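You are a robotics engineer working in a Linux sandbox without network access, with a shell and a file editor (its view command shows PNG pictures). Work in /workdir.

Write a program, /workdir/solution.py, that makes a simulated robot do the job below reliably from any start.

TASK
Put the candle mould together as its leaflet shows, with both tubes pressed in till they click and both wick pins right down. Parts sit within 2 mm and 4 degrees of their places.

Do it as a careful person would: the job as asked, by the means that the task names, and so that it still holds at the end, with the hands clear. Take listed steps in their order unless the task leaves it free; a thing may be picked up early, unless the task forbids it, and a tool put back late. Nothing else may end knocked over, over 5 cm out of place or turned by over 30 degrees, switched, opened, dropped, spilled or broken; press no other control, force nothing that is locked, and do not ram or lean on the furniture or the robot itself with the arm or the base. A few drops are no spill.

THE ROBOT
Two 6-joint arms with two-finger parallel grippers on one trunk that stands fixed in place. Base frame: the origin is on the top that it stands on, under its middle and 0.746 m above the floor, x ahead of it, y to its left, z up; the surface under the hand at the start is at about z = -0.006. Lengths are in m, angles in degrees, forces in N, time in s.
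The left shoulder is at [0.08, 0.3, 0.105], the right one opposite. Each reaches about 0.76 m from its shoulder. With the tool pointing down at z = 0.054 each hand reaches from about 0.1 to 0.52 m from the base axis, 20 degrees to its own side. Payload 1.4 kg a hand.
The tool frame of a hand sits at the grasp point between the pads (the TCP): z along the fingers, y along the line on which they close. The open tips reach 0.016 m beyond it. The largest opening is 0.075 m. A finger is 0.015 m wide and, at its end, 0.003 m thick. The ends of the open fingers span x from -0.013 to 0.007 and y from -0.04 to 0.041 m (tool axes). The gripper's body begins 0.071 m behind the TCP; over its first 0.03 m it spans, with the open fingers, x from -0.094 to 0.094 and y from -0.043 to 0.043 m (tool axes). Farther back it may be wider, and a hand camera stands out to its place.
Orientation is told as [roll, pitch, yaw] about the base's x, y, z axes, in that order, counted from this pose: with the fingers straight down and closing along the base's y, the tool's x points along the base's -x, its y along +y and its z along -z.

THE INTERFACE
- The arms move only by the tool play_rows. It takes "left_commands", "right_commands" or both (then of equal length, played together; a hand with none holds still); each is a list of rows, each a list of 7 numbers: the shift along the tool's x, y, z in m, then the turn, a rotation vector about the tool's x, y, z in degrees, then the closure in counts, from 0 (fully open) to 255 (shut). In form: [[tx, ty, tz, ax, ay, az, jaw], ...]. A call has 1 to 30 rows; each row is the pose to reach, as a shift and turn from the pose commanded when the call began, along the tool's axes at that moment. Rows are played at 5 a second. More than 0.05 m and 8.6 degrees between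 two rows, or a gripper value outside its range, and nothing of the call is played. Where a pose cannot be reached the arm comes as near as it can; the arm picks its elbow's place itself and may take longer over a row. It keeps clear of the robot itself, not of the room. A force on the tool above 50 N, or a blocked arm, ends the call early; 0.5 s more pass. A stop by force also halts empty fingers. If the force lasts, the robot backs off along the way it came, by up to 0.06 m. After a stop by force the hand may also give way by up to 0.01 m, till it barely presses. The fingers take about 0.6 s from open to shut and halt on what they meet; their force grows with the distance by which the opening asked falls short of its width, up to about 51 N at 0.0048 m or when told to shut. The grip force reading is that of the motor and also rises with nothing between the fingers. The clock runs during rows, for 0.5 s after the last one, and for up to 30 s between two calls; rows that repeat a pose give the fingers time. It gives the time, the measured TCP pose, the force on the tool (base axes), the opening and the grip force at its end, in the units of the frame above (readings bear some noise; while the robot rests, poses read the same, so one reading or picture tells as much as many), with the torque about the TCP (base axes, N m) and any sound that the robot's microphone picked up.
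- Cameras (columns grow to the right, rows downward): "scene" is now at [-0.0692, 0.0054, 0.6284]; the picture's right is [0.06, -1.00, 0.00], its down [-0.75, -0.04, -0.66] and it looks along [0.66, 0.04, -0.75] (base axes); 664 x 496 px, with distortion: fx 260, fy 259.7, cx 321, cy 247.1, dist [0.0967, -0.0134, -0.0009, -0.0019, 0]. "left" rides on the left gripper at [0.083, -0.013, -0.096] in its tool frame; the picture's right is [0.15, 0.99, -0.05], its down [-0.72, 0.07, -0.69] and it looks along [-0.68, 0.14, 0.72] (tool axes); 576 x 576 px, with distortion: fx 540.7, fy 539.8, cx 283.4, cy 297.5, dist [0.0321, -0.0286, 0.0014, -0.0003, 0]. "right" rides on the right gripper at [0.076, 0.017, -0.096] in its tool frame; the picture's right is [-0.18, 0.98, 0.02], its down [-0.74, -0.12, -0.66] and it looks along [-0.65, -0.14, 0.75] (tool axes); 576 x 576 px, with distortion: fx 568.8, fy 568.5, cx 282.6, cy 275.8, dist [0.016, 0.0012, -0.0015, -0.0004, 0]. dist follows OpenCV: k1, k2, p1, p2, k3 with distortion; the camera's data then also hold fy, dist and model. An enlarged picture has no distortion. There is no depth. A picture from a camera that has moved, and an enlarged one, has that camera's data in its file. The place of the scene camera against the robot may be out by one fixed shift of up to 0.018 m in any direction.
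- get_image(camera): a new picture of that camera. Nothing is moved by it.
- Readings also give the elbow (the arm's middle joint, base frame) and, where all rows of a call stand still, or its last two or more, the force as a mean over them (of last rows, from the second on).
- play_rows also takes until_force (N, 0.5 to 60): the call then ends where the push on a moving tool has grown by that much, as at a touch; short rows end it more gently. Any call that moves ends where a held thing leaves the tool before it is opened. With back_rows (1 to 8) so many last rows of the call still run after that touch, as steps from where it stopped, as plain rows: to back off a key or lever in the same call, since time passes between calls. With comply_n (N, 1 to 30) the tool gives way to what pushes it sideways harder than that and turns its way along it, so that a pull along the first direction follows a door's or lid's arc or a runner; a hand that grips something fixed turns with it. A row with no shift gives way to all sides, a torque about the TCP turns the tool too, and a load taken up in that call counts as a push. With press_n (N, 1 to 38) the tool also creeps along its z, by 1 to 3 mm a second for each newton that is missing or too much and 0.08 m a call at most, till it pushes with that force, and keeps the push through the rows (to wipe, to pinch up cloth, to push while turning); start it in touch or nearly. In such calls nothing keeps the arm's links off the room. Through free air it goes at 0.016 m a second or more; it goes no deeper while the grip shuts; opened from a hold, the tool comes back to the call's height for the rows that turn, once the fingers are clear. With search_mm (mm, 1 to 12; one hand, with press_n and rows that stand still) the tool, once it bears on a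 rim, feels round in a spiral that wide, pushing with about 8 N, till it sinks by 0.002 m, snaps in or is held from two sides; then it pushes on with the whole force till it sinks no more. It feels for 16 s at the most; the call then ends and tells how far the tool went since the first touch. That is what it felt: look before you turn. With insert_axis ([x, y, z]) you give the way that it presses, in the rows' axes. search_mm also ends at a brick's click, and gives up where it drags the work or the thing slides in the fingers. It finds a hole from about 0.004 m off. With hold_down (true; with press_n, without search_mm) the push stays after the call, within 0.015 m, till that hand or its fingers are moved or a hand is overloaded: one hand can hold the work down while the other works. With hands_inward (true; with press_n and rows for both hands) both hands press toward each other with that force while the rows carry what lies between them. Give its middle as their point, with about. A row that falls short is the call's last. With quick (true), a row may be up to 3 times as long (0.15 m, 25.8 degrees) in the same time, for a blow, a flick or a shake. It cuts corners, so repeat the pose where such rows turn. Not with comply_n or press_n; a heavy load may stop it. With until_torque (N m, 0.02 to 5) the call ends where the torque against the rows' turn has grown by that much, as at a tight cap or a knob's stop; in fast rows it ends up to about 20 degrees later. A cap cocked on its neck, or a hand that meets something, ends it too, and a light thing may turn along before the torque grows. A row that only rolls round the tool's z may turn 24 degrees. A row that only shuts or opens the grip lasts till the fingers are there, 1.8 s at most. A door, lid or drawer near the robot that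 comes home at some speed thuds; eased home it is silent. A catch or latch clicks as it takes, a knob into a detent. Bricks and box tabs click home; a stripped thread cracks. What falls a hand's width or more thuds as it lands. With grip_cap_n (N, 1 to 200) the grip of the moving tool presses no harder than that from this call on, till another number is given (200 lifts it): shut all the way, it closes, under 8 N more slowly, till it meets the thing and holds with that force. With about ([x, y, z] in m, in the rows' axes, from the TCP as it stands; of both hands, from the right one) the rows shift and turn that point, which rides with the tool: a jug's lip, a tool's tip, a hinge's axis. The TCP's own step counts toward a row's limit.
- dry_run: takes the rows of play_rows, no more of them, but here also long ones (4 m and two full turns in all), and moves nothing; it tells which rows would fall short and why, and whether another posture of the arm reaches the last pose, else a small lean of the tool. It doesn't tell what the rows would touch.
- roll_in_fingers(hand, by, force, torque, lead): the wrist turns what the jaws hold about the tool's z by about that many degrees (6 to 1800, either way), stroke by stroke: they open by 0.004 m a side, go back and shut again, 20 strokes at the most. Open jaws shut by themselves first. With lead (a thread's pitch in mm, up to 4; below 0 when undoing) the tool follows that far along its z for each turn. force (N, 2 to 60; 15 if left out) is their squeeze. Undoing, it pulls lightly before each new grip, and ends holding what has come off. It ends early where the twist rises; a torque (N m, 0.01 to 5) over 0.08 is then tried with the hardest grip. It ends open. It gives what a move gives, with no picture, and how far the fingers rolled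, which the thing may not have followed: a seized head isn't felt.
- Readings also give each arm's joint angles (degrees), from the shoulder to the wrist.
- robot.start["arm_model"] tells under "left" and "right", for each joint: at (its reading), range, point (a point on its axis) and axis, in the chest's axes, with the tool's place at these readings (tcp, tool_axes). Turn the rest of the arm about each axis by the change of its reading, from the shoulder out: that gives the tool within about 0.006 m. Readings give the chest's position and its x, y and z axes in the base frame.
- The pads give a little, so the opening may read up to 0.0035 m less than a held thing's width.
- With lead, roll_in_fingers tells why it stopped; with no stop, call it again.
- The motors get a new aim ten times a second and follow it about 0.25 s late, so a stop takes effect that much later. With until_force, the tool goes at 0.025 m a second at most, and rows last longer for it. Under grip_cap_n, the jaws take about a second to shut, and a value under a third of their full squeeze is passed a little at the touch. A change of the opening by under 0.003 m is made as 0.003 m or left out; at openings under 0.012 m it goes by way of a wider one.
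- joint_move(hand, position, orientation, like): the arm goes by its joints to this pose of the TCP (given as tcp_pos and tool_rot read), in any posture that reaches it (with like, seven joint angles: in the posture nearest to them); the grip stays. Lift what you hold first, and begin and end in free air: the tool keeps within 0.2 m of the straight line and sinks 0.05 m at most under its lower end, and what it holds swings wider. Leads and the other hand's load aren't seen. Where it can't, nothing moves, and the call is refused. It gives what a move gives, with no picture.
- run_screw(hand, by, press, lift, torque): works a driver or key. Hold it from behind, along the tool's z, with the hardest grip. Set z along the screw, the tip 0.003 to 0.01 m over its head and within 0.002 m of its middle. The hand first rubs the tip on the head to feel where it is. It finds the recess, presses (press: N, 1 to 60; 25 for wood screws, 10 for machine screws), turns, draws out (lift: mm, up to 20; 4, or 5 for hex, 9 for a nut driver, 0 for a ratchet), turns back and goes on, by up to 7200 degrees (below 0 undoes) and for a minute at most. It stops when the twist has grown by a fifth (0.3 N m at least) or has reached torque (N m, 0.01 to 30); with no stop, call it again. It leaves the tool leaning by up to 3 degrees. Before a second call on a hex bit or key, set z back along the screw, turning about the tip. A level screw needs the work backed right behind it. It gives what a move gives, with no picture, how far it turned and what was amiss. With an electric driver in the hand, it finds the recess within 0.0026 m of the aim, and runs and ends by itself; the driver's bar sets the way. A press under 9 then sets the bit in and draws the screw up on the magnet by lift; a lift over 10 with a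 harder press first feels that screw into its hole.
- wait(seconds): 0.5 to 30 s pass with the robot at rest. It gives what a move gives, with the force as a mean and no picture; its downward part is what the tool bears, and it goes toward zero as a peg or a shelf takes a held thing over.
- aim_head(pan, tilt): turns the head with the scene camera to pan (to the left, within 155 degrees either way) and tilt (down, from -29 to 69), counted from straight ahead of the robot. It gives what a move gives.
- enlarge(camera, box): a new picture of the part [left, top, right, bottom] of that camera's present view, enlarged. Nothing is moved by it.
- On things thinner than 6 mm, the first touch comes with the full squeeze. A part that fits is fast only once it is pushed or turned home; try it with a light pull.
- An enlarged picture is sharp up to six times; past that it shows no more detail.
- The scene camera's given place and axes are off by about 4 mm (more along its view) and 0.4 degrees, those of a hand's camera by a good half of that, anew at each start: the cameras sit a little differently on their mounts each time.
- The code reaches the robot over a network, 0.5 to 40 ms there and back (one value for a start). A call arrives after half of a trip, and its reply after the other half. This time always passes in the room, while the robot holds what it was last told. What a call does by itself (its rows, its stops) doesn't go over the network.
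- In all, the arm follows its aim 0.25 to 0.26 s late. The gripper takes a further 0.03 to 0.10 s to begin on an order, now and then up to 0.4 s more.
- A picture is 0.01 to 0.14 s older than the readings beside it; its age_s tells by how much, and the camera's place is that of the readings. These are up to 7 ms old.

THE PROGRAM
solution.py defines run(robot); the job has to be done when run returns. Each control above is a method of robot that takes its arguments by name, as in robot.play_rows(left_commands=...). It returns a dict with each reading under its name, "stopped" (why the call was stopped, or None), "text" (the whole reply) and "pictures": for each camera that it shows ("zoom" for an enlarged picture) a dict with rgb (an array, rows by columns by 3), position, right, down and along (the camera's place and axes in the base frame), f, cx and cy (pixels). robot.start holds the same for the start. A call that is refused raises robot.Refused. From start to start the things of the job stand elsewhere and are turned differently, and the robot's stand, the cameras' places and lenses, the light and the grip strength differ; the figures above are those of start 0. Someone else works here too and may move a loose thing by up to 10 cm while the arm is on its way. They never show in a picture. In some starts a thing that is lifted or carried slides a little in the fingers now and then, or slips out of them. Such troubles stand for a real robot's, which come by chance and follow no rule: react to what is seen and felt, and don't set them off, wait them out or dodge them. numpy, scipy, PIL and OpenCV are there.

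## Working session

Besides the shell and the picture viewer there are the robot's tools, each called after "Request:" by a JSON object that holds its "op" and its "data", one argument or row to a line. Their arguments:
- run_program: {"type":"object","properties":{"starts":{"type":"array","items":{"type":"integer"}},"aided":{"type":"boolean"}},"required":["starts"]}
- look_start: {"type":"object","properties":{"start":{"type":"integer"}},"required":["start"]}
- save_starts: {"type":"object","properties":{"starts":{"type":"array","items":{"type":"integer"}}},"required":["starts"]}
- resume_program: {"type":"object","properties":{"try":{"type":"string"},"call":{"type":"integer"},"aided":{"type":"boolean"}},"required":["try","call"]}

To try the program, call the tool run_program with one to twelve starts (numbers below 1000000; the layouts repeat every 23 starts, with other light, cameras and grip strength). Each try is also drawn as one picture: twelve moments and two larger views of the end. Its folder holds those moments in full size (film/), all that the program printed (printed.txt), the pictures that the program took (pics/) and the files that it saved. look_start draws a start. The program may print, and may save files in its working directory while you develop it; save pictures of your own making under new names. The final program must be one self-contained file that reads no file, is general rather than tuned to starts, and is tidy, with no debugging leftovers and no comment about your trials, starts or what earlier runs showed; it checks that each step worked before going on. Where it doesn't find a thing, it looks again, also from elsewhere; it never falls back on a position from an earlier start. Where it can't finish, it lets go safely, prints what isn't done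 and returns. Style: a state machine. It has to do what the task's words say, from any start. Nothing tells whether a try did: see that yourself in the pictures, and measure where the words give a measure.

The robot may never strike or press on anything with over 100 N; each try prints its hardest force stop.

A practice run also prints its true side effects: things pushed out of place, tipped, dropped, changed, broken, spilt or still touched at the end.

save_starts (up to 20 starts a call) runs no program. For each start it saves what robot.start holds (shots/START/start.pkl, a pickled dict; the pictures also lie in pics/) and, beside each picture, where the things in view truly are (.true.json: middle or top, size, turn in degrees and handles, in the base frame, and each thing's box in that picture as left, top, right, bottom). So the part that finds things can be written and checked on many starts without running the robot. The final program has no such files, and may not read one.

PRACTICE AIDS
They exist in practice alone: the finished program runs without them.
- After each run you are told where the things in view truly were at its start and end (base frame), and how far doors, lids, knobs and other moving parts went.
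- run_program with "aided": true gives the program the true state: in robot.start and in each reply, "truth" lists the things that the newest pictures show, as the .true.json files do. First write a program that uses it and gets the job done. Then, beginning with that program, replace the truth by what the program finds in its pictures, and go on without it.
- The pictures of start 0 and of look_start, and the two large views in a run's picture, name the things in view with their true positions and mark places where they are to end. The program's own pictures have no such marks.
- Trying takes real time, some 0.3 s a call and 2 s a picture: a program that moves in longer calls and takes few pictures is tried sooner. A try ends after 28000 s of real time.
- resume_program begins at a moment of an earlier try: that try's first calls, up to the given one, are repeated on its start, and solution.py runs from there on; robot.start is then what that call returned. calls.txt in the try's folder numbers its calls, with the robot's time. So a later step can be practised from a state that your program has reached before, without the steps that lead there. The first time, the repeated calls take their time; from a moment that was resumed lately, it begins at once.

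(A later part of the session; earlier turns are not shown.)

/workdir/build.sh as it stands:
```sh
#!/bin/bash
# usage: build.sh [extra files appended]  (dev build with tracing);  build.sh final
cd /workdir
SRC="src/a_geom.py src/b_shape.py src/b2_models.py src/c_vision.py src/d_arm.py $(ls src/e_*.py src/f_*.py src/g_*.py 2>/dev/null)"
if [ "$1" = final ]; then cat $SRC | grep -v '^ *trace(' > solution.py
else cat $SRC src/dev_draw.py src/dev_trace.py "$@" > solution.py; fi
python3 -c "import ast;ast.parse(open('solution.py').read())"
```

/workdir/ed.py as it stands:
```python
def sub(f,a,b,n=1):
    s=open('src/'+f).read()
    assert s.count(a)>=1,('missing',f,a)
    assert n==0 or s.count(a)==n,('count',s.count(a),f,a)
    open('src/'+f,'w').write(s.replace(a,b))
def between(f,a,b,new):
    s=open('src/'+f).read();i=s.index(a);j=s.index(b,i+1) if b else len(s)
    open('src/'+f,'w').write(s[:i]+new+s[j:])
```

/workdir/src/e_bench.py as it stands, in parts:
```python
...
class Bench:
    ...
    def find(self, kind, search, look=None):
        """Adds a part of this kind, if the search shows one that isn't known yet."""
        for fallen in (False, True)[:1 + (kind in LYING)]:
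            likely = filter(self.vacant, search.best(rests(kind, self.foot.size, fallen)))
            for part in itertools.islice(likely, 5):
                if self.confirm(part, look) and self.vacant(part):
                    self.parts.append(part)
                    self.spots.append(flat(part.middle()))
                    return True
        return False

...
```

```bash
cd /workdir && cat src/a_geom.py src/b_shape.py src/b2_models.py
```

```text
import collections
import contextlib
import copy
import functools
import itertools

import cv2
import numpy as np
from scipy.spatial import ConvexHull
from scipy.spatial.transform import Rotation

X, Y, Z = np.eye(3)
FINGERS_DOWN = np.diag([-1.0, 1.0, -1.0])
LOOKING_AHEAD = np.column_stack([Y, Z, X])      # of a hand's camera, which hangs upside down


# --------------------------------------------------------------------------
# Poses: 4 x 4 matrices, in millimetres; angles in degrees
# --------------------------------------------------------------------------

def unit(v):
    v = np.asarray(v, float)
    return v / (np.linalg.norm(v, axis=-1, keepdims=True) + 1e-12)


def length(v):
    return float(np.linalg.norm(v))


def turn(vector):
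    """The rotation matrix of a rotation vector."""
    return cv2.Rodrigues(np.radians(np.asarray(vector, float)))[0]


def turn_of(R):
    """The rotation vector of a rotation matrix."""
    return Rotation.from_matrix(R[:3, :3]).as_rotvec(degrees=True)


def pose(R=np.eye(3), p=(0, 0, 0)):
    T = np.eye(4)
    T[:3, :3], T[:3, 3] = R, p
    return T


def inverse(T):
    return pose(T[:3, :3].T, -T[:3, :3].T @ T[:3, 3])


def apply(T, points):
    return np.asarray(points, float) @ T[:3, :3].T + T[:3, 3]


def shifted(T, shift):
    return pose(T[:3, :3], T[:3, 3] + shift)


def turned(T, vector, about=None):
    """T turned by a rotation vector about a point (its own origin if none is given)."""
    about = T[:3, 3] if about is None else about
    R = turn(vector)
    return pose(R, about - R @ about) @ T


def blend(A, B, share):
    """The pose that lies this share of the way from A to B."""
    return shifted(turned(A, share * turn_of(B @ inverse(A))), share * (B[:3, 3] - A[:3, 3]))


def apart(A, B):
    """The distance and the angle between two poses."""
    return length(A[:3, 3] - B[:3, 3]), length(turn_of(A @ inverse(B)))


def swing(a, b):
    """The least rotation vector that takes direction a to direction b."""
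    axis = np.cross(a, b)
    return unit(axis) * np.degrees(np.arctan2(length(axis), np.dot(a, b)))


def bearing(v):
    return float(np.degrees(np.arctan2(v[1], v[0])))


def heading(angle):
    return turn(Z * angle)[:, 0]


def flat(v):
    return np.asarray(v, float) * (1, 1, 0)


def slant(T):
    """How far a pose's z axis is from upright."""
    return length(swing(T[:3, 2], Z)) if T[2, 2] > -0.9999 else 180.0

# --------------------------------------------------------------------------
# Models of the parts: edges to look for, solids that hide and obstruct
# --------------------------------------------------------------------------

def box_solid(low, high, rounding=0.0):
    middle = (np.array(low) + high) / 2
    half = (np.array(high) - low) / 2 - rounding

    def distance(p):
        d = np.abs(p - middle) - half
        return np.linalg.norm(np.maximum(d, 0), axis=-1) + np.minimum(d.max(-1), 0) - rounding
    return distance


def rod_solid(x, radius, z0, z1, rounding=0.0):
    def distance(p):
        a = np.hypot(p[..., 0] - x, p[..., 1]) - radius + rounding
        b = np.abs(p[..., 2] - (z0 + z1) / 2) - (z1 - z0) / 2 + rounding
        outside = np.hypot(np.maximum(a, 0), np.maximum(b, 0))
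        return outside + np.minimum(np.maximum(a, b), 0) - rounding
    return distance


def hull_solid(corners):
    faces = np.unique(ConvexHull(np.reshape(corners, (-1, 3))).equations.round(6), axis=0)
    return lambda p: (p @ faces[:, :3].T + faces[:, 3]).max(-1)


class Shape:
    """Each edge sample is a row: point, tangent, and the signed radius of a rounded edge,
    whose outline lies that far from the point, square to the line of sight.
    The spot is a point that shows the part's colour: ranges of hue, saturation and value."""

    SPACING = 3.0

    def __init__(self, low, high, spot=None, colour=None):
        self.low, self.high = np.array(low, float), np.array(high, float)
        self.spot, self.colour = spot, colour
        self.edges = np.zeros((0, 7))
        self.solids, self.hollows = [], []

    def add(self, points, tangents, rounding):
        for radius in {rounding, -rounding}:
            rows = np.column_stack([points, tangents, np.full(len(points), radius)])
            self.edges = np.vstack([self.edges, rows])

    def line(self, a, b, rounding=0.0, spacing=SPACING):
        a, b = np.array(a, float), np.array(b, float)
        n = max(1, round(length(b - a) / spacing))
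        shares = (np.arange(n)[:, None] + 0.5) / n
        self.add(a + shares * (b - a), np.tile(unit(b - a), (n, 1)), rounding)

    def path(self, *corners):
        for a, b in zip(corners, corners[1:]):
            self.line(a, b, spacing=2.0)

    def circle(self, x, z, radius, rounding=0.0, n=36):
        out = np.array([heading(a) for a in np.arange(n) * 360 / n])
        self.add(out * radius + (x, 0, z), np.cross(Z, out), rounding)

    def box(self, low, high, rounding=0.0):
        self.solids.append(box_solid(low, high, rounding))
        corners = itertools.product(*zip(np.add(low, rounding), np.subtract(high, rounding)))
        for a, b in itertools.combinations(corners, 2):
            if np.count_nonzero(np.subtract(a, b)) == 1:
                self.line(a, b, rounding)

    def rod(self, x, radius, z0, z1, rounding=0.0, spacing=SPACING):
        self.solids.append(rod_solid(x, radius, z0, z1, rounding))
        self.line((x, 0, z0 + rounding), (x, 0, z1 - rounding), radius, spacing)

    def balls(self):
        """Centres and radii of balls that fill out its edges."""
        centres, radii = self.edges[::3, :3], np.abs(self.edges[::3, 6])
        return centres, np.clip(-self.distance(centres), 0, radii)

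    def distance(self, p):
        d = np.min([solid(p) for solid in self.solids], axis=0)
        for hollow in self.hollows:
            d = np.maximum(d, -hollow(p))
        return d


# Nominal measures of the kit. All parts share one size factor, which is measured.
PITCH = 34.0                      # from the middle of foot, pan and bridge to each hole
FOOT_TOP, SOCKET_TOP = 14.0, 26.0
TUBE_TOP, COLLAR_TOP = 81.0, 74.0
PAN_TOP, NOTCH = 21.7, 14.5
BRIDGE_TOP, BRIDGE_UNDERSIDE = 17.9, 6.0
PIN_TOP, KNOB = 120.0, 99.9


def foot_shape():
    s = Shape((-75, -40, 0), (75, 40, SOCKET_TOP), (0, 25, 14), ((175, 245), (0.12, 1), (0, 1)))
    s.box((-74.9, -39.8, 0), (74.9, 39.8, FOOT_TOP + 0.1), 4.0)
    for x in (-PITCH, PITCH):
        s.rod(x, 22.6, FOOT_TOP, 25.0)
        s.hollows += [rod_solid(x, 18.2, FOOT_TOP, 40), rod_solid(x, 19.2, 24, 40)]
        for z, radius in ((FOOT_TOP + 0.1, 22.6), (25, 22.6), (24, 18.2), (FOOT_TOP + 0.1, 18.2)):
            s.circle(x, z, radius)
    return s


def tube_shape():
    s = Shape((-21, -21, 0), (21, 21, TUBE_TOP), (0, 0, 80), ((-90, 270), (0, 0.35), (0, 1)))
    s.rod(0, 18, 0, 77, spacing=2)
    s.rod(0, 20.85, 71, COLLAR_TOP)
    s.solids.append(rod_solid(0, 16.9, 0, TUBE_TOP))
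    s.hollows.append(rod_solid(0, 15.7, TUBE_TOP - 3, 99))
    for z, radius in ((0, 18), (71, 20.85), (COLLAR_TOP, 20.85), (COLLAR_TOP, 18),
                      (TUBE_TOP, 16.9), (TUBE_TOP, 15.7)):
        s.circle(0, z, radius)
    return s


def pan_shape():
    s = Shape((-64, -28, 0), (64, 28, PAN_TOP), (0, 0, 4), ((-5, 40), (0.4, 1), (0.2, 1)))
    s.solids.append(box_solid(s.low, s.high))
    s.hollows += [box_solid((-61, -25, 4), (61, 25, 40)),
                  box_solid((-70, -8.5, NOTCH), (70, 8.5, 40)),
                  box_solid((-70, -10.4, 19.9), (70, 10.4, 40))]
    for a in (-1, 1):
        s.hollows.append(rod_solid(a * PITCH, 18.4, -9, 9))
        for x, y, z in ((64, 28, 0), (61, 25, 4)):
            s.circle(a * PITCH, z, 18.4)
            for level in (z, PAN_TOP):
                s.line((-x, a * y, level), (x, a * y, level))
            end = ((0, z), (y, z), (y, PAN_TOP), (10.4, PAN_TOP), (8.5, 19.9), (8.5, NOTCH),
                   (0, NOTCH))
            for b in (-1, 1):
                s.path(*[(a * x, b * across, up) for across, up in end])
    return s


def bridge_shape():
    s = Shape((-76, -8, 0), (76, 8, BRIDGE_TOP), (0, 0, 16), ((10, 55), (0.2, 0.7), (0.45, 1)))
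    s.solids.append(box_solid(s.low, s.high))
    s.hollows += [box_solid((-64.5, -20, -9), (64.5, 20, BRIDGE_UNDERSIDE)),
                  box_solid((-66.3, -20, -9), (66.3, 20, 3))]
    side = ((0, BRIDGE_TOP), (76, BRIDGE_TOP), (76, 0), (66.3, 0), (64.5, 3),
            (64.5, BRIDGE_UNDERSIDE), (0, BRIDGE_UNDERSIDE))
    for a in (-1, 1):
        for z in (BRIDGE_UNDERSIDE, BRIDGE_TOP):
            s.circle(a * PITCH, z, 2.45, n=20)
        for z in (0, BRIDGE_TOP):
            s.line((a * 76, -8, z), (a * 76, 8, z), spacing=1.5)
        for b in (-1, 1):
            s.path(*[(a * x, b * 8, z) for x, z in side])
    return s


def pin_shape():
    s = Shape((-7.3, -7.3, 0), (7.3, 7.3, PIN_TOP), (0, 0, 112), ((-25, 22), (0.52, 1), (0, 1)))
    s.rod(0, 1.8, 4.5, KNOB, spacing=1.5)
    for z in range(4):
        s.rod(0, 0.4 * z + 0.4, z, z + 1)
    s.rod(0, 7.3, KNOB, PIN_TOP, 2.3, spacing=1)
    for z in (KNOB + 2.3, PIN_TOP - 2.3):
        s.circle(0, z, 5.0, 2.3)
    return s


def block_shape():
    s = Shape((-50, -28, 0), (50, 28, 40), (0, 0, 40), ((5, 45), (0.35, 1), (0, 1)))
    s.box((-49.8, -27.8, 0), (49.8, 27.8, 6.2), 1.0)
    s.box((-45, -20, 6.2), (45, 20, 39.8))
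    return s


def block_of(low, high):
    s = Shape(low, high)
    s.box(low, high)
    return s


def leaflet_shape(width):
    """A leaflet's stand, from the middle of its front edge."""
    s = Shape((0, -width / 2, 0), (180, width / 2, 290))
    gable = ((0, 0), (95, 290), (180, 0))
    s.solids.append(hull_solid([(x, y, z) for x, z in gable for y in (-width / 2, width / 2)]))
    for y in (-width / 2, width / 2):
        s.path(*[(x, y, z) for x, z in gable])
    return s


def fingers_shape(opening):
    """The outline of the fingers as the hand's own camera sees it, in the tool's axes."""
    s = Shape((-92, -43, -80), (4, 43, -71))
    s.solids.append(box_solid(s.low, s.high))
    back = ((2.7, 14.8), (4.85, 2.5), (7.6, -12.5), (13.95, -27.5), (20.2, -42.5), (23.8, -52.5))
    for y in (-opening / 2, opening / 2):
        s.line((-6.8, y, 14.8), (-42, y, -32.5), spacing=1.5)
        s.line((-6.8, y, 14.8), (5.7, y, 14.8), spacing=1)
        s.line((5.7, y, 14.8), (5.7, y + np.sign(y) * 2.7, 14.8), spacing=0.5)
        s.path(*[(5.7, y + np.sign(y) * thickness, z) for thickness, z in back])
    return s


def hand_shape(opening, camera):
    """Fingers, gripper body and camera, in the tool's axes."""
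    s = Shape((-96, -66, -195), (110, 66, 16))
    sections = ((15.5, -7.5, 3), (-12, -33, 8), (-36, -56, 18), (-54, -94, 25), (-71, -94, 25))
    for side in (-1, 1):
        rings = np.array([[(x, side * (opening / 2 + y), z) for x in (6.5, far) for y in (0, thick)]
                          for z, far, thick in sections])
        s.solids += [hull_solid(rings[:2]), hull_solid(rings[1:])]
        for corner in range(4):
            s.path(*rings[:, corner])
    s.box((-94, -43, -95), (6, 43, -68))
    s.rod(-44, 30, -195, -95)
    s.box(camera - 19, camera + 19, 14)
    return s


SHAPES = {"foot": foot_shape(), "tube": tube_shape(), "pan": pan_shape(),
          "bridge": bridge_shape(), "block": block_shape(), "pin": pin_shape()}
```

```bash
cd /workdir && cat src/c_vision.py
```

```text
# --------------------------------------------------------------------------
# Vision: fitting the models' edges to pictures
# --------------------------------------------------------------------------

class Body:
    """Something with a pose: a part, a hand, or the head (which has no shape)."""

    def __init__(self, kind, T, shape=None, size=1.0):
        self.kind, self.T, self.shape, self.size = kind, T, shape, size
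        self.riders = []

    def at(self, T):
        """A copy in another pose."""
        twin = copy.copy(self)
        twin.riders = [copy.copy(rider) for rider in self.riders]
        twin.move(T)
        return twin

    def whole(self):
        return [self] + self.riders

    def move(self, T):
        """Takes this pose, and the parts that are built onto it go along."""
        for rider in self.riders:
            rider.T = T @ np.linalg.inv(self.T) @ rider.T
        self.T = T

    def point(self, p):
        return apply(self.T, np.multiply(p, self.size))

    def middle(self):
        return self.point((self.shape.low + self.shape.high) / 2)

    def corners(self):
        return self.point(list(itertools.product(*zip(self.shape.low, self.shape.high))))

    def distance(self, points):
        return self.shape.distance(apply(inverse(self.T), points) / self.size) * self.size

    def balls(self):
        centres, radii = self.shape.balls
        return self.point(centres), radii * self.size

    def height(self):
        """How far its lowest point is over the table."""
        centres, radii = self.balls()
        return float((centres[:, 2] - radii).min())

    def gap(self, other):
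        """About how far it is from another body."""
        a, b = self.corners(), other.corners()
        rough = length(np.maximum(np.maximum(a.min(0) - b.max(0), b.min(0) - a.max(0)), 0))
        if rough > 40:
            return rough
        return float(min((body.distance(centres) - radii).min() for body, (centres, radii)
                         in ((self, other.balls()), (other, self.balls()))))

    def hides(self, points, eye):
        """For each point, whether this body lies between it and the eye."""
        start = apply(inverse(self.T), points) / self.size
        ray = apply(inverse(self.T), eye) / self.size - start
        way = unit(ray) + 1e-9
        ends = np.array([self.shape.low - start, self.shape.high - start]) / way
        near = np.maximum(ends.min(0).max(1), 0)
        far = np.minimum(ends.max(0).min(1), np.linalg.norm(ray, axis=1) - 25)
        hidden = far > near
        if hidden.any():
            steps = near[hidden, None] + (far - near)[hidden, None] * np.linspace(0, 1, 40) ** 1.5
            samples = start[hidden, None] + steps[..., None] * way[hidden, None]
            hidden[hidden] = self.shape.distance(samples).min(1) < -0.15
        return hidden


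def camera_pose(picture):
    axes = np.column_stack([picture["right"], picture["down"], picture["along"]])
    return pose(Rotation.from_matrix(axes).as_matrix(), np.multiply(picture["position"], 1000))


class View:
    """A picture without distortion, from a camera that is mounted on a carrier."""

    def __init__(self, picture, carrier, mount):
        self.carrier, self.mount = carrier, mount
        self.focal = np.array([picture["f"], picture.get("fy", picture["f"])])
        self.centre = np.array([picture["cx"], picture["cy"]])
        self.rgb = np.ascontiguousarray(picture["rgb"])
        if "dist" in picture:
            K = np.vstack([np.column_stack([np.diag(self.focal), self.centre]), Z])
            maps = cv2.initUndistortRectifyMap(K, np.array(picture["dist"], float), None, K,
                                               self.rgb.shape[1::-1], cv2.CV_32FC1)
            self.rgb = cv2.remap(self.rgb, *maps, cv2.INTER_CUBIC, borderMode=cv2.BORDER_REPLICATE)
        self.extent = np.array(self.rgb.shape[1::-1])
        self.tone = np.log(cv2.GaussianBlur(self.rgb.astype(np.float32), (0, 0), 0.8) + 60)
        self.slopes = [cv2.Scharr(self.tone, -1, 1 - i, i) / 32 for i in (0, 1)]

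    def camera(self):
        return self.carrier.T @ self.mount

    def project(self, points):
        p = apply(inverse(self.camera()), points)
        return p[..., :2] / np.maximum(p[..., 2:], 1.0) * self.focal + self.centre

    def ray(self, pixel):
        return self.camera()[:3, :3] @ unit([*((pixel - self.centre) / self.focal), 1])

    def on_level(self, pixel, z):
        eye, ray = self.camera()[:3, 3], self.ray(pixel)
        return eye + ray * (z - eye[2]) / ray[2]

    def inside(self, pixels, border=4):
        return ((pixels > border) & (pixels < self.extent - 1 - border)).all(-1)

    def shows(self, colour, points):
        """For each point, whether the picture has this colour there."""
        rgb = sample(np.exp(self.tone) - 60, self.project(points)) / 255
        hsv = cv2.cvtColor(rgb.reshape(1, -1, 3).clip(0, 1), cv2.COLOR_RGB2HSV).reshape(rgb.shape)
        hsv[..., 0] = (hsv[..., 0] + 90) % 360 - 90
        low, high = np.transpose(colour)
        return ((hsv >= low) & (hsv <= high)).all(-1)

    def edge_field(self, shrink):
        """Edge strength times the cosine and the sine of twice the edge's direction."""
        gx, gy = self.slopes
        tensor = np.dstack([(gx * gx - gy * gy).sum(2), 2 * (gx * gy).sum(2)])
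        tensor = cv2.GaussianBlur(tensor, (0, 0), 0.8)
        energy = np.linalg.norm(tensor, axis=2, keepdims=True)
        field = cv2.GaussianBlur(tensor / (energy + 0.03 ** 2), (0, 0), 0.7 * shrink)
        return field[::shrink, ::shrink]


def correlate(field, pixels, normals, n):
    """How well an outline (as complex numbers) meets an edge field at each shift up to n."""
    cells = np.rint(np.column_stack([pixels.real, pixels.imag])).astype(int)
    low, span = cells.min(0), np.ptp(cells, axis=0) + 1
    doubled = normals ** 2 / len(cells)
    stamp = np.zeros((*span[::-1], 2), np.float32)
    np.add.at(stamp, tuple((cells - low).T[::-1]), np.column_stack([doubled.real, doubled.imag]))
    window = cv2.warpAffine(field, np.column_stack([np.eye(2), n - low]), (span + 2 * n).tolist())
    return cv2.matchTemplate(window, stamp, cv2.TM_CCORR)


def peaks(scores, count):
    """The highest local maxima of a map, as (score, row, column)."""
    scores = scores.astype(np.float32)
    rows, columns = np.nonzero(scores >= cv2.dilate(scores, np.ones((7, 7))))
    order = np.argsort(-scores[rows, columns])[:count]
    return [(float(scores[r, c]), r, c) for r, c in zip(rows[order], columns[order])]


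def sample(image, pixels):
    grid = pixels.reshape(len(pixels), -1, 2).astype(np.float32)
    values = cv2.remap(image, grid, None, cv2.INTER_LINEAR)
    return values.reshape(*pixels.shape[:-1], -1)


class Outline:
    """The edge samples of one body that one view should show, and the edges found near them."""

    def __init__(self, view, body, others=(), border=4):
        self.view, self.body = view, body
        eye = view.camera()[:3, 3]
        edges = body.shape.edges
        sight = edges[:, :3] - apply(inverse(body.T), eye) / body.size
        across = np.cross(edges[:, 3:6], unit(sight))
        points = edges[:, :3] + unit(across) * edges[:, 6:]
        keep = np.linalg.norm(across, axis=1) > 0.2
        keep &= view.inside(view.project(body.point(points)), border)
        others = [view.carrier if b.kind == view.carrier.kind else b for b in others]
        for other in [body] + [b for b in others if b is not body]:
            if keep.any():
                keep[keep] = ~other.hides(body.point(points[keep]), eye)
        self.points, self.tangents = points[keep], edges[keep, 3:6]
        self.pixels = self.now()
        ahead = view.project(body.point(self.points + 0.1 * self.tangents))
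        self.along = unit(ahead - self.pixels)
        self.normals = self.along[:, ::-1] * (1, -1)
        self.offsets = self.strengths = np.zeros((len(self.points), 1))

    def now(self):
        return self.view.project(self.body.point(self.points))

    def search(self, reach):
        """Notes the clearest edges within reach pixels of each sample, along its normal."""
        if not len(self.points):
            return self
        steps = np.arange(-reach - 1, reach + 2.0)
        grid = (self.pixels[:, None, None] + steps[:, None, None] * self.normals[:, None, None]
                + np.linspace(-2.4, 2.4, 5)[:, None] * self.along[:, None, None])
        gx, gy = (sample(slope, grid).mean(2) for slope in self.view.slopes)
        across, along = (np.linalg.norm(gx * d[:, :1, None] + gy * d[:, 1:, None], axis=2)
                         for d in (self.normals, self.along))
        before, here, after = across[:, :-2], across[:, 1:-1], across[:, 2:]
        clear = np.maximum(here - 1.5 * along[:, 1:-1], 0) * ((here > before) & (here >= after))
        offsets = steps[1:-1] + (after - before) / np.maximum(2 * (2 * here - before - after), 1e-6)
        best = np.argsort(-clear, axis=1)[:, :6]
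        clear = np.take_along_axis(clear, best, 1)
        self.offsets = np.where(clear > 0, np.take_along_axis(offsets, best, 1), 0)
        self.strengths = clear ** 2 / (clear ** 2 + 0.012 ** 2)
        return self

    def drawn_by(self, offsets):
        """A copy whose samples each have one edge, this far along their normals."""
        drawn = copy.copy(self)
        drawn.offsets, drawn.strengths = offsets[:, None], np.ones((len(offsets), 1))
        return drawn

    def misses(self, spread):
        """How far each sample is from its likeliest edge, and the weight of that match."""
        moved = ((self.now() - self.pixels) * self.normals).sum(1)
        miss = self.offsets - moved[:, None]
        weight = self.strengths * np.exp(-0.5 * (miss / spread) ** 2)
        rows, best = np.arange(len(miss)), weight.argmax(1)
        return miss[rows, best], weight[rows, best]

    def pull(self):
        """The samples in the room, and how each one's pixel follows it along its normal."""
        points, camera = self.body.point(self.points), self.view.camera()
        p = apply(inverse(camera), points)
        n = self.normals * self.view.focal / p[:, 2:]
        return points, np.column_stack([n, -(n * p[:, :2]).sum(1) / p[:, 2]]) @ camera[:3, :3].T

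    def support(self):
        """The share of the samples that lie on an edge."""
        return float(self.misses(1.2)[1].sum() / (len(self.points) + 10))

    def least_support(self):
        """The same for the worst third of them, from the body's lower end to its upper."""
        weights = self.misses(1.2)[1][np.argsort(self.points[:, 2])]
        return min(third.sum() / (len(third) + 1) for third in np.array_split(weights, 3))


class Fit:
    """Moves bodies and camera carriers, each within its leeway, till the outlines meet the
    pictures' edges. A leeway is the likely error in shift and in turn, in the room's axes."""

    def __init__(self, pairs, leeways, others=()):
        self.pairs, self.others = pairs, others
        self.free, self.support, self.count = list(leeways), {}, {}
        self.priors = [body.T for body in self.free]
        spreads = [np.broadcast_to(s, 3) for pair in leeways.values() for s in pair]
        self.stiffness = 1 / np.concatenate(spreads) ** 2

    def drift(self):
        return np.concatenate([[*(body.T[:3, 3] - T[:3, 3]), *turn_of(body.T @ inverse(T))]
                               for body, T in zip(self.free, self.priors)])

    def step(self, outlines, spread):
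        H, g = np.diag(self.stiffness), -self.stiffness * self.drift()
        for outline in outlines:
            miss, weight = outline.misses(spread)
            points, pull = outline.pull()
            J = np.zeros((len(points), len(g)))
            for i, body in enumerate(self.free):
                sign = (outline.body in [body] + body.riders) - (body is outline.view.carrier)
                if not sign:
                    continue
                lever = np.radians(np.cross(points - body.T[:3, 3], pull))
                J[:, 6 * i:6 * i + 6] = sign * np.hstack([pull, lever])
            weight = weight / (1.5 * min(spread, 6)) ** 2
            H, g = H + J.T * weight @ J, g + J.T @ (weight * miss)
        for body, d in zip(self.free, np.linalg.solve(H, g).reshape(-1, 6)):
            body.move(shifted(turned(body.T, d[3:]), d[:3]))

    def outlines(self, border=4):
        return [Outline(view, body, self.others, border) for view, body in self.pairs]

    def refine(self, spreads=(4, 2.8, 2)):
        for stage in (spreads, (1.5, 1.1, 0.9)):
            outlines = [o.search(int(2.5 * stage[0] + 1)) for o in self.outlines()]
            for spread in np.repeat(stage, 3):
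                self.step(outlines, spread)
        self.support = {(o.view, o.body): o.support() for o in outlines}
        self.count = {(o.view, o.body): len(o.points) for o in outlines}
        return np.average(list(self.support.values()), weights=np.add(list(self.count.values()), 1))

    def absent(self):
        """The bodies that should be in plain view, but whose edges aren't there."""
        return [body for view, body in self.pairs
                if self.count[view, body] > 50 and self.support[view, body] < 0.3]

    def guesses(self, view, reach, twist, zoom, count):
        """Slides (by up to reach mm), twists and zooms a view's outlines as one over its
        picture, and gives them drawn to each of the best places."""
        bodies = [body for v, body in self.pairs if v is view]
        depth = np.mean([length(body.middle() - view.camera()[:3, 3]) for body in bodies])
        reach = reach * view.focal[0] / max(depth, 120)
        outlines = [Outline(view, body, self.others, -reach / 2) for body in bodies]
        pixels = np.vstack([o.pixels for o in outlines]) @ (1, 1j)
        if len(pixels) < 10:
            return []
        normals = np.vstack([o.normals for o in outlines]) @ (1, 1j)
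        shrink = 3 if reach > 45 else 2
        n, field = int(reach / shrink) + 1, view.edge_field(shrink)
        middle, found = pixels.mean(), []
        stride = 2.2 * shrink / np.abs(pixels - middle).max()
        grids = [np.arange(-round(r / stride), round(r / stride) + 1) * stride
                 for r in (zoom, np.radians(twist))]
        squares = np.linspace(-1, 1, 2 * n + 1) ** 2
        for grow, angle in itertools.product(*grids):
            moved = middle + (pixels - middle) * np.exp(grow + 1j * angle)
            scores = correlate(field, moved / shrink, normals * np.exp(1j * angle), n)
            scores -= 0.02 * (squares[:, None] + squares)
            found += [(score, moved + complex(column - n, row - n) * shrink)
                      for score, row, column in peaks(scores, count)]
        taken = []
        for _, moved in sorted(found, key=lambda f: -f[0]):
            if len(taken) < count and all(np.abs(moved - t).mean() > 3 * shrink for t in taken):
                taken.append(moved)
        cuts = np.cumsum([len(o.points) for o in outlines])
        wanted = [np.split(((moved - pixels) * normals.conj()).real, cuts) for moved in taken]
        return [[o.drawn_by(offsets) for o, offsets in zip(outlines, parts)] for parts in wanted]

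    def acquire(self, reach, twist=0.0, zoom=0.0, count=2):
        """Like refine, from the best of several rough matches."""
        views = dict.fromkeys(view for view, _ in self.pairs)
        guesses = [self.guesses(view, reach, twist, zoom, count) for view in views]
        trials = [[]] + sum(guesses, [])
        trials += [a[0] + b[0] for a, b in itertools.combinations(filter(None, guesses), 2)]
        start, results = [body.T for body in self.free], []
        for outlines in trials:
            self.place(start)
            for _ in range(4):
                self.step(outlines, 1000)
            score = self.refine() - 0.001 * (self.stiffness * self.drift() ** 2).sum()
            results.append((score, [body.T for body in self.free]))
        self.place(max(results, key=lambda result: result[0])[1])
        return self.refine((1.5,))

    def place(self, poses):
        for body, T in zip(self.free, poses):
            body.move(T)


class Search:
    """Slides bodies over a stretch of the table and scores their outlines against a picture."""

    CELL, STOREY, RIM = 2.0, 10.0, 66
    DIRECTIONS = np.array([heading(angle) for angle in range(0, 180, 15)] + [Z])

    def __init__(self, view, low, high):
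        self.view, self.field = view, view.edge_field(1)
        self.anchor = np.append(np.add(low, high) / 2, 0)
        rim = self.RIM * self.CELL
        axes = [np.arange(a - rim, b + rim, self.CELL) for a, b in zip(low, high)]
        self.grid = np.stack(np.meshgrid(*axes, 0.0, indexing="ij"), -1)[:, :, 0]
        self.storeys, self.tints = {}, {}

    def storey(self, level):
        """For each direction, how clearly an edge runs that way at each place on a level."""
        if level not in self.storeys:
            points = self.grid + Z * level * self.STOREY
            pixels = self.view.project(points)
            field = (sample(self.field, pixels) @ (1, -1j)).astype(np.complex64)
            steps = np.dstack([(self.view.project(points + d) - pixels) @ (1, 1j) for d in (X, Y, Z)])
            doubled = (steps @ self.DIRECTIONS.T).astype(np.complex64) ** 2
            maps = np.maximum(-(field[..., None] * doubled).real / (np.abs(doubled) + 1e-9), 0)
            maps = cv2.blur(cv2.dilate(maps, np.ones((2, 2))), (2, 2), anchor=(0, 0))
            self.storeys[level] = np.ascontiguousarray(np.moveaxis(maps, 2, 0))
        return self.storeys[level]

    def tint(self, colour, height):
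        if (colour, height) not in self.tints:
            self.tints[colour, height] = self.view.shows(colour, self.grid + Z * height)
        return self.tints[colour, height]

    def window(self, point):
        """The part of a map that a point of a body passes over."""
        first = np.rint(point[:2] / self.CELL).clip(-self.RIM, self.RIM).astype(int) + self.RIM
        return tuple(slice(i, i + n - 2 * self.RIM) for i, n in zip(first, self.grid.shape))

    def scores(self, body):
        whole = body.at(shifted(body.T, self.anchor)).whole()
        outlines = [Outline(self.view, part, whole, -1e4) for part in whole]
        samples = np.vstack([np.hstack([o.body.point(o.points) - self.anchor,
                                        o.tangents @ o.body.T[:3, :3].T]) for o in outlines])
        points, tangents = np.hsplit(samples[::max(1, len(samples) // 120)], 2)
        eye = self.view.camera()[:3, 3] - self.anchor
        levels = np.rint(points[:, 2:] / self.STOREY)
        points += (eye - points) * (levels * self.STOREY - points[:, 2:]) / (eye - points)[:, 2:]
        ways = np.abs(tangents @ self.DIRECTIONS.T).argmax(1)
        total = sum(self.storey(level)[way][self.window(point)]
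                    for level, way, point in zip(levels.ravel(), ways, points))
        spots = body.point(np.multiply(body.shape.spot, [(1, 1, 1), (-1, -1, 1)]))
        tint = np.any([self.tint(body.shape.colour, round(spot[2]))[self.window(spot)]
                       for spot in spots], axis=0)
        return total / len(points) * (0.6 + 0.4 * tint)

    def best(self, bodies):
        """Places for any of these bodies, which are given at the origin; the likeliest first."""
        found = [(score, body, self.grid[i + self.RIM, j + self.RIM])
                 for body in bodies for score, i, j in peaks(self.scores(body), 40)]
        taken = []
        for _, body, place in sorted(found, key=lambda f: -f[0])[:600]:
            body = body.at(shifted(body.T, place))
            if all(length(body.middle() - middle) > 6 for middle in taken):
                taken.append(body.middle())
                yield body
```

```bash
cd /workdir && cat src/d_arm.py; cat src/dev_trace.py summ.py tr.sh
```

```text
# --------------------------------------------------------------------------
# The robot
# --------------------------------------------------------------------------

class Setback(Exception):
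    """A step did not go as planned; the job takes stock and tries again."""


class Link:
    """Calls the robot and keeps its newest readings."""

    def __init__(self, robot):
        self.robot, self.start = robot, robot.start
        self.reading = robot.start
        self.clicks = 0

    def call(self, control, **arguments):
        try:
            reply = getattr(self.robot, control)(**arguments)
        except self.robot.Refused as refusal:
            raise Setback(f"{control} was refused: {refusal}") from refusal
        if "left_tcp_pos" in reply:
            self.reading = reply
            self.clicks += any(sound in str(reply.get("heard")) for sound in ("click", "snap"))
        return reply

    def view(self, camera, carrier, mount, points=None, margin=0.0):
        """A new picture; enlarged to show these points and a margin (mm) round them."""
        if points is None:
            return View(self.call("get_image", camera=camera)["pictures"][camera], carrier, mount)
        lens = self.start["pictures"][camera]
        extent = np.array(lens["rgb"].shape[1::-1])
        p = apply(inverse(carrier.T @ mount), points)
        depth = np.maximum(p[:, 2:], 20)
        slopes = p[:, :2] / depth
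        r2 = np.minimum((slopes ** 2).sum(1, keepdims=True), 2)
        k1, k2 = lens.get("dist", (0, 0))[:2]
        pixels = slopes * (1 + k1 * r2 + k2 * r2 ** 2) * lens["f"] + (lens["cx"], lens["cy"])
        span = np.ptp(pixels, axis=0) + 2 * margin * lens["f"] / depth.mean()
        half = extent / 2 * np.clip((span / extent).max(), 1 / 6, 1)
        middle = np.clip((pixels.min(0) + pixels.max(0)) / 2, half, extent - half)
        box = np.rint([*(middle - half), *(middle + half)]).astype(int).tolist()
        return View(self.call("enlarge", camera=camera, box=box)["pictures"]["zoom"], carrier, mount)


class Arm:
    """One arm. Its poses are true poses in the room: the joint readings are corrected by
    offsets, and the base by a shift, which are learnt from the hand camera's pictures."""

    JOINTS = [0, 1, 3, 4, 5, 6]
    STIFFNESS = np.array([80, 80, 80, 10, 10, 10])          # N m per radian
    TRAIL = np.array([0.15, 0.5, 0.28, 0.22, 0.22, 0.3])    # by friction, behind the command
    SLIP = np.array([0.12, 0.2, 0.2, 0.2, 0.2, 0.2])        # the least step of a joint
    WIDEST = 75.0

    def __init__(self, link, side):
        self.link, self.side = link, side
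        model = {key: np.array(value, float) for key, value in link.start["arm_model"][side].items()}
        chest = pose(np.transpose(link.start["chest axes"]),
                     np.multiply(link.start["chest position"], 1000))
        self.home, self.limits = model["at"][self.JOINTS], model["range"][self.JOINTS]
        self.pivots = apply(chest, model["point"][self.JOINTS] * 1000)
        self.axes = unit(model["axis"][self.JOINTS] @ chest[:3, :3].T)
        tool_axes = Rotation.from_matrix(model["tool_axes"].T).as_matrix()
        self.home_tool = chest @ pose(tool_axes, model["tcp"] * 1000)
        self.mount = inverse(self.read_pose()) @ camera_pose(link.start["pictures"][side])
        self.offsets, self.shift = np.zeros(6), np.zeros(3)
        self.command, self.jaw, self.held = self.read_pose(), 0, None

    def find_mount(self, picture):
        """Corrects the camera's place on the hand by where it sees the fingers."""
        camera = Body("camera", self.mount)
        fingers = Body("fingers", np.eye(4), fingers_shape(self.opening()))
        fit = Fit([(View(picture, camera, np.eye(4)), fingers)], {camera: (2.5, 0.25)})
        if fit.acquire(7, zoom=0.04, count=3) > 0.5:
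            self.mount = camera.T

    # Readings

    def read(self, name):
        return np.array(self.link.reading[f"{self.side}_{name}"], float)

    def read_pose(self):
        R = Rotation.from_euler("xyz", self.read("tool_rot"), degrees=True).as_matrix()
        return pose(R @ FINGERS_DOWN, self.read("tcp_pos") * 1000)

    def opening(self):
        return float(self.read("width")) * 1000

    def joints(self):
        return self.solve(self.read_pose(), self.read("joint angles")[self.JOINTS])[0]

    def lead(self):
        """How far each joint's command is ahead of it."""
        q = self.joints()
        return self.solve(self.command, q)[0] - q

    # Kinematics

    def links(self, q):
        """How each link has moved from its place at the start."""
        moves = [np.eye(4)]
        for axis, pivot, angle in zip(self.axes, self.pivots, q - self.home):
            R = turn(axis * angle)
            moves.append(moves[-1] @ pose(R, pivot - R @ pivot))
        return np.array(moves[1:])

    def forward(self, q):
        """The tool's pose as it would be read, and its shift and turn per degree of each joint."""
        links = self.links(q)
        T = links[-1] @ self.home_tool
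        axes = np.einsum("nij,nj->ni", links[:, :3, :3], self.axes)
        pivots = np.einsum("nij,nj->ni", links[:, :3, :3], self.pivots) + links[:, :3, 3]
        return T, np.hstack([np.radians(np.cross(axes, T[:3, 3] - pivots)), axes]).T

    def solve(self, goal, q):
        for _ in range(15):
            T, J = self.forward(q)
            error = np.concatenate([goal[:3, 3] - T[:3, 3], turn_of(goal @ inverse(T))])
            if length(error) < 0.01:
                return q, True
            step = np.linalg.solve(J.T @ J + 1e-4 * np.eye(6), J.T @ error)
            q = q + step * min(1, 30 / np.abs(step).max())
        return q, False

    def tool(self, q=None):
        q = self.joints() if q is None else q
        return shifted(self.forward(q + self.offsets)[0], self.shift)

    def leverage(self, q, point):
        """The shift and turn, per degree of each joint, of a point that rides with the tool."""
        J = self.forward(q + self.offsets)[1]
        J[:3] += np.radians(np.cross(J[3:].T, point - self.tool(q)[:3, 3])).T
        return J

    def outward(self, point):
        return unit(flat(point - self.pivots[0] - self.shift))

    def radius(self, T):
        return length(flat(T[:3, 3] - self.pivots[0] - self.shift))

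    def posture(self, T):
        """The joint readings for a tool pose, and how far they stay from their limits."""
        q = self.home + (self.axes[0, 2] * bearing(self.outward(T[:3, 3])), 0, 20, 0, 0, 0)
        q, solved = self.solve(shifted(T, -self.shift), q)
        q = q - self.offsets
        room = np.minimum(q - self.limits[:, 0], self.limits[:, 1] - q).min()
        return q, room if solved else -90.0

    def leaning(self, T, about=None):
        """The posture for a tool pose, with the fingers leant outward as far as it needs."""
        axis = np.cross(self.outward(T[:3, 3]), Z)
        lean = 0.0
        while lean < 50:
            q, room = self.posture(turned(T, axis * lean, about))
            if room > 1:
                return q
            lean += min(1.2 - 0.6 * room, 8)
        return None

    def reaching(self, T, about=None):
        q = self.leaning(T, about)
        if q is None:
            raise Setback(f"a pose is out of the {self.side} arm's reach")
        return q

    def hand(self, T, opening=None):
        opening = round(self.opening() if opening is None else opening)
        return Body(f"{self.side} hand", T, cached_hand(opening, tuple(self.mount[:3, 3].round())))

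    def bodies(self, q=None, opening=None):
        """Hand, wrist and forearm."""
        q = self.joints() if q is None else q
        links = [shifted(T, self.shift) for T in self.links(q + self.offsets)]
        forearm = turn(swing(X, self.pivots[3] - self.pivots[2]))
        return [self.hand(links[5] @ self.home_tool, opening),
                Body("wrist", links[3] @ pose(p=self.pivots[4]), WRIST),
                Body("forearm", links[2] @ pose(forearm, self.pivots[2]), FOREARM)]

    def parked(self):
        aside = 40 * np.sign(self.pivots[0, 1])
        place = flat(self.pivots[0]) + self.shift + heading(aside) * 240 + Z * 270
        return self.posture(pose(aimed(aside, 30), place))[0]

    def viewpoints(self, target, distances):
        """Tool poses in which the camera has a point in view, clear of the fingers."""
        lens = self.mount @ pose(turn(swing(Z, (0, -0.2, 1))))
        for azimuth, dip, distance, roll in itertools.product(
                range(0, 360, 15), (10, 23, 36, 49), distances, range(-50, 51, 25)):
            R = turn(Z * azimuth) @ turn(Y * dip) @ LOOKING_AHEAD @ turn(Z * roll)
            T = pose(R, target - R[:, 2] * distance) @ inverse(lens)
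            if T[2, 3] > 100 and 190 < self.radius(T) < 540 and self.radius(T @ lens) > 115:
                yield T

    def view(self, points=None, margin=0.0):
        return self.link.view(self.side, self.hand(self.tool()), self.mount, points, margin)

    # Motion

    def play(self, poses):
        """Commands these poses of the tool, one in each row."""
        steps = [inverse(self.command) @ T for T in poses]
        rows = [[*map(float, T[:3, 3] / 1000), *map(float, turn_of(T)), self.jaw] for T in steps]
        before = self.tool()
        reply = self.link.call("play_rows", **{f"{self.side}_commands": rows})
        stopped = reply["stopped"] or "out of reach" * ("out of reach" in reply["text"])
        self.command = self.read_pose() if stopped else poses[-1]
        if self.held:
            self.held.T = self.tool() @ inverse(before) @ self.held.T
        if stopped:
            raise Setback(f"the {self.side} arm was stopped: {stopped}")

    def shift_aim(self, aim, rows):
        """Changes the joints' commands evenly to these."""
        aims = np.linspace(self.joints() + self.lead(), aim, rows + 1)[1:]
        self.play([self.forward(q)[0] for q in aims])

    def follow(self, postures, stride):
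        """Goes through these postures in rows of at most stride mm."""
        track = [self.joints()]
        for goal in postures:
            start = track[-1]
            poses = [self.forward(start + s * (goal - start))[0] for s in np.linspace(0, 1, 9)]
            shift, angle = 8 * np.max([apart(a, b) for a, b in zip(poses, poses[1:])], axis=0)
            n = int(1.3 * max(shift / stride, angle / min(6, stride / 2))) + 1
            shares = np.arange(1, n + 1) / n
            shares -= 0.3 * np.sin(2 * np.pi * shares) / (2 * np.pi)
            track += [start + s * (goal - start) for s in shares]
        track[-1:] = [track[-2] + s * (track[-1] - track[-2]) for s in (0.6, 0.88, 1)]
        aims = track[1:] + self.TRAIL * np.tanh(np.diff(track, axis=0) / 0.015)
        for i in range(0, len(aims), 30):
            self.play([self.forward(q)[0] for q in aims[i:i + 30]])

    def glide(self, *goals, stride=8.0):
        """Moves the tool along straight lines."""
        poses = [self.tool()]
        for goal in goals:
            shift, angle = apart(poses[-1], goal)
            n = int(1.4 * max(shift, 3 * angle) / stride) + 1
            poses += [blend(poses[-1], goal, (i + 1) / n) for i in range(n)]
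        self.follow([self.reaching(T) for T in poses[1:]], stride)

    def nudge(self, goal, point, weights):
        """Takes the tool a little nearer to a pose, by just those joints whose slip will do more
        good than harm. The weights are for the shift of a point (in the tool's axes) and for
        the turn. Tells whether there was anything to gain."""
        q, T = self.joints(), self.tool()
        error = weights * np.append(apply(goal - T, point), turn_of(goal @ inverse(T)))
        A = weights[:, None] * self.leverage(q, apply(T, point))

        def outcome(used):
            step = used * np.linalg.lstsq(A * used, error, rcond=1e-3)[0]
            step = np.sign(step) * np.maximum(np.abs(step), self.SLIP)
            return np.hypot(length(A @ step - error), length(A * used * 0.5 * self.SLIP)), step

        step = min(map(outcome, itertools.product((0, 1), repeat=6)), key=lambda o: o[0])[1]
        trace("      nudge", error / weights, step, self.lead())
        if step.any():
            way, lead = np.sign(step), self.lead()
            needed = np.abs(step) + self.TRAIL
            wanted = way * np.clip(way * lead + self.SLIP / 2, needed, needed + 2 * self.TRAIL)
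            self.shift_aim(q + np.where(way, wanted, lead / 2), 3)
        return step.any()

    def push(self, q, point, force):
        """Aims as far beyond a posture as makes the soft joints press on a point with a force."""
        torques = force @ np.degrees(self.leverage(q, point)[:3]) / 1000
        trail = self.TRAIL * np.tanh((q - self.joints()) / 0.5)
        self.shift_aim(q + trail + np.degrees(torques / self.STIFFNESS), 5)

    def ease_off(self):
        """Takes the strain out of the joints."""
        for _ in range(3):
            if (np.abs(self.lead()) > self.TRAIL).any():
                self.shift_aim(self.joints(), 5)

    def open_to(self, opening):
        self.held = None
        self.jaw = int(np.clip(round(255 * (1 - opening / self.WIDEST)), 0, 255))
        self.play([self.command] * 3)


WRIST = block_of((-75, -40, -38), (56, 40, 110))
FOREARM = block_of((0, -35, -35), (240, 35, 45))
MAST = Body("mast", np.eye(4), block_of((-120, -60, 0), (30, 60, 680)))


@functools.lru_cache(maxsize=None)
def cached_hand(opening, camera):
    return hand_shape(opening, np.array(camera))


def aimed(azimuth, tilt, spin=0.0):
    """A tool orientation: fingers tilted from straight down toward an azimuth, then spun."""
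    return turn(Z * azimuth) @ turn(-Y * tilt) @ FINGERS_DOWN @ turn(Z * spin)



import pickle, time
np.set_printoptions(precision=2, suppress=True, linewidth=200, legacy='1.25')
_N=[0,time.time(),None]
def _fmt(a):
    if isinstance(a,(float,np.floating)): return '%.2f'%a
    if isinstance(a,(list,tuple)): return '['+' '.join(_fmt(x) for x in a)+']'
    return str(a)
def trace(*args,views=(),bodies=(),others=()):
    tag=''
    if views:
        _N[0]+=1; tag=' <%03d>'%_N[0]
        pickle.dump((_N[0],[(v.n,_pack(v.carrier),v.mount) for v in views],[_pack(b) for b in bodies],[_pack(b) for b in others if b not in bodies]),open('states.pkl','ab'))
        0 and sheet([draw(v,bodies,others) for v in views],'t%03d.jpg'%_N[0],min(3,len(views)),640,560)
    open('trace.txt','a').write('%4d %4.0f '%(_N[2].n if _N[2] else 0,time.time()-_N[1])+' '.join(_fmt(a) for a in args)+tag+'\n')
_call=Link.call
def _traced(self,control,**k):
    _N[2]=self; self.n=getattr(self,'n',0)+1
    r=_call(self,control,**k)
    if r.get('truth'): self.truth=r['truth']
    if control in('get_image','enlarge'): self.pics=getattr(self,'pics',0)+1
    if r.get('stopped') or r.get('heard'): trace('  !!',control,r.get('stopped'),'heard:',r.get('heard'))
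    open('texts.txt','a').write('#%d %s %s\n%s\n'%(self.n,control,{a:b for a,b in k.items() if 'commands' not in a},r['text']))
    if control not in('get_image','enlarge'): pickle.dump((self.n,control,k,{a:b for a,b in r.items() if a not in('pictures','text','truth')}),open('log.pkl','ab'))
    return r
Link.call=_traced

def _pack(b): return (b.kind,b.T,b.size,getattr(b.shape,'key',None))
_view=Link.view
def _numbered(self,*a,**k):
    v=_view(self,*a,**k); v.n=self.pics; return v
Link.view=_numbered
_hand=hand_shape
def hand_shape(o,c):
    s=_hand(o,c); s.key=(o,tuple(c)); return s
import sys,glob,re
for d in sorted(glob.glob(f'runs/{sys.argv[1]}*'),key=lambda d:int(d.split('start')[1])):
    L=open(d+'/trace.txt').read().split('\n')[:-1];o=[];n=0
    for l in L:
        w=l.split()
        if w[2]=='chosen':o.append('\n   %s %s c%s t%d'%(w[3],w[4][0],w[5],float(w[6])));n=0
        elif w[2]=='track':n+=1
        elif w[2]=='RESULT':o.append('=> %s n%d'%('/'.join(w[4:7]),n))
        elif w[2]=='SETBACK':o.append('[#%s %s]'%(w[0],' '.join(w[3:])[:70]))
        elif w[2]=='!!' and 'heard: None' not in l:o.append('<%s>'%l.split('heard: ')[1])
        elif w[2]=='FINAL':o.append('\n   '+' '.join(w[2:]))
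    s=' '.join(o)
    if len(sys.argv)<3 and '[#' not in s:s=re.sub(r'\n +',' | ',s).replace('<snap> ','').replace('=> ','')
    print(d[5:],L[-1].split()[:2],s)
#!/bin/bash
# tr.sh RUN a b [exclude-regex]
awk -v a=$2 -v b=$3 '$1>=a && $1<=b {$2="";print}' runs/$1/trace.txt | grep -vE "${4:-confirm|track|arrived}" | sed 's/ \+/ /g; s/\[ /[/g; s/ \]/]/g; s/\([0-9]\.[0-9]\)[0-9]\([] ]\)/\1\2/g' | cut -c1-170
```

```bash
cd /workdir && python3 - <<'E'
from ed import *
sub('src/e_bench.py',"for part in itertools.islice(likely, 5):","for part in itertools.islice(likely, 5 if fallen else 10):")
E
./build.sh && cp -r src src_019 && OMP_NUM_THREADS=1 timeout 300 python3 sim.py 5 5 | tail -5
```

```text
5 0  ok 48s 1458 Traceback (most recent call last):
  File "<stdin>", line 2, in <module>
  File "/workdir/ed.py", line 2, in sub
    s=open('src/'+f).read()
      ~~~~^^^^^^^^^^
FileNotFoundError: [Errno 2] No such file or directory: 'src/src/e_bench.py'
```

```bash
cd /workdir && python3 - <<'E'
from ed import *
sub('e_bench.py',"for part in itertools.islice(likely, 5):","for part in itertools.islice(likely, 5 if fallen else 10):")
E
./build.sh && rm -rf src_019 && cp -r src src_019
```

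```text
(no output)
```

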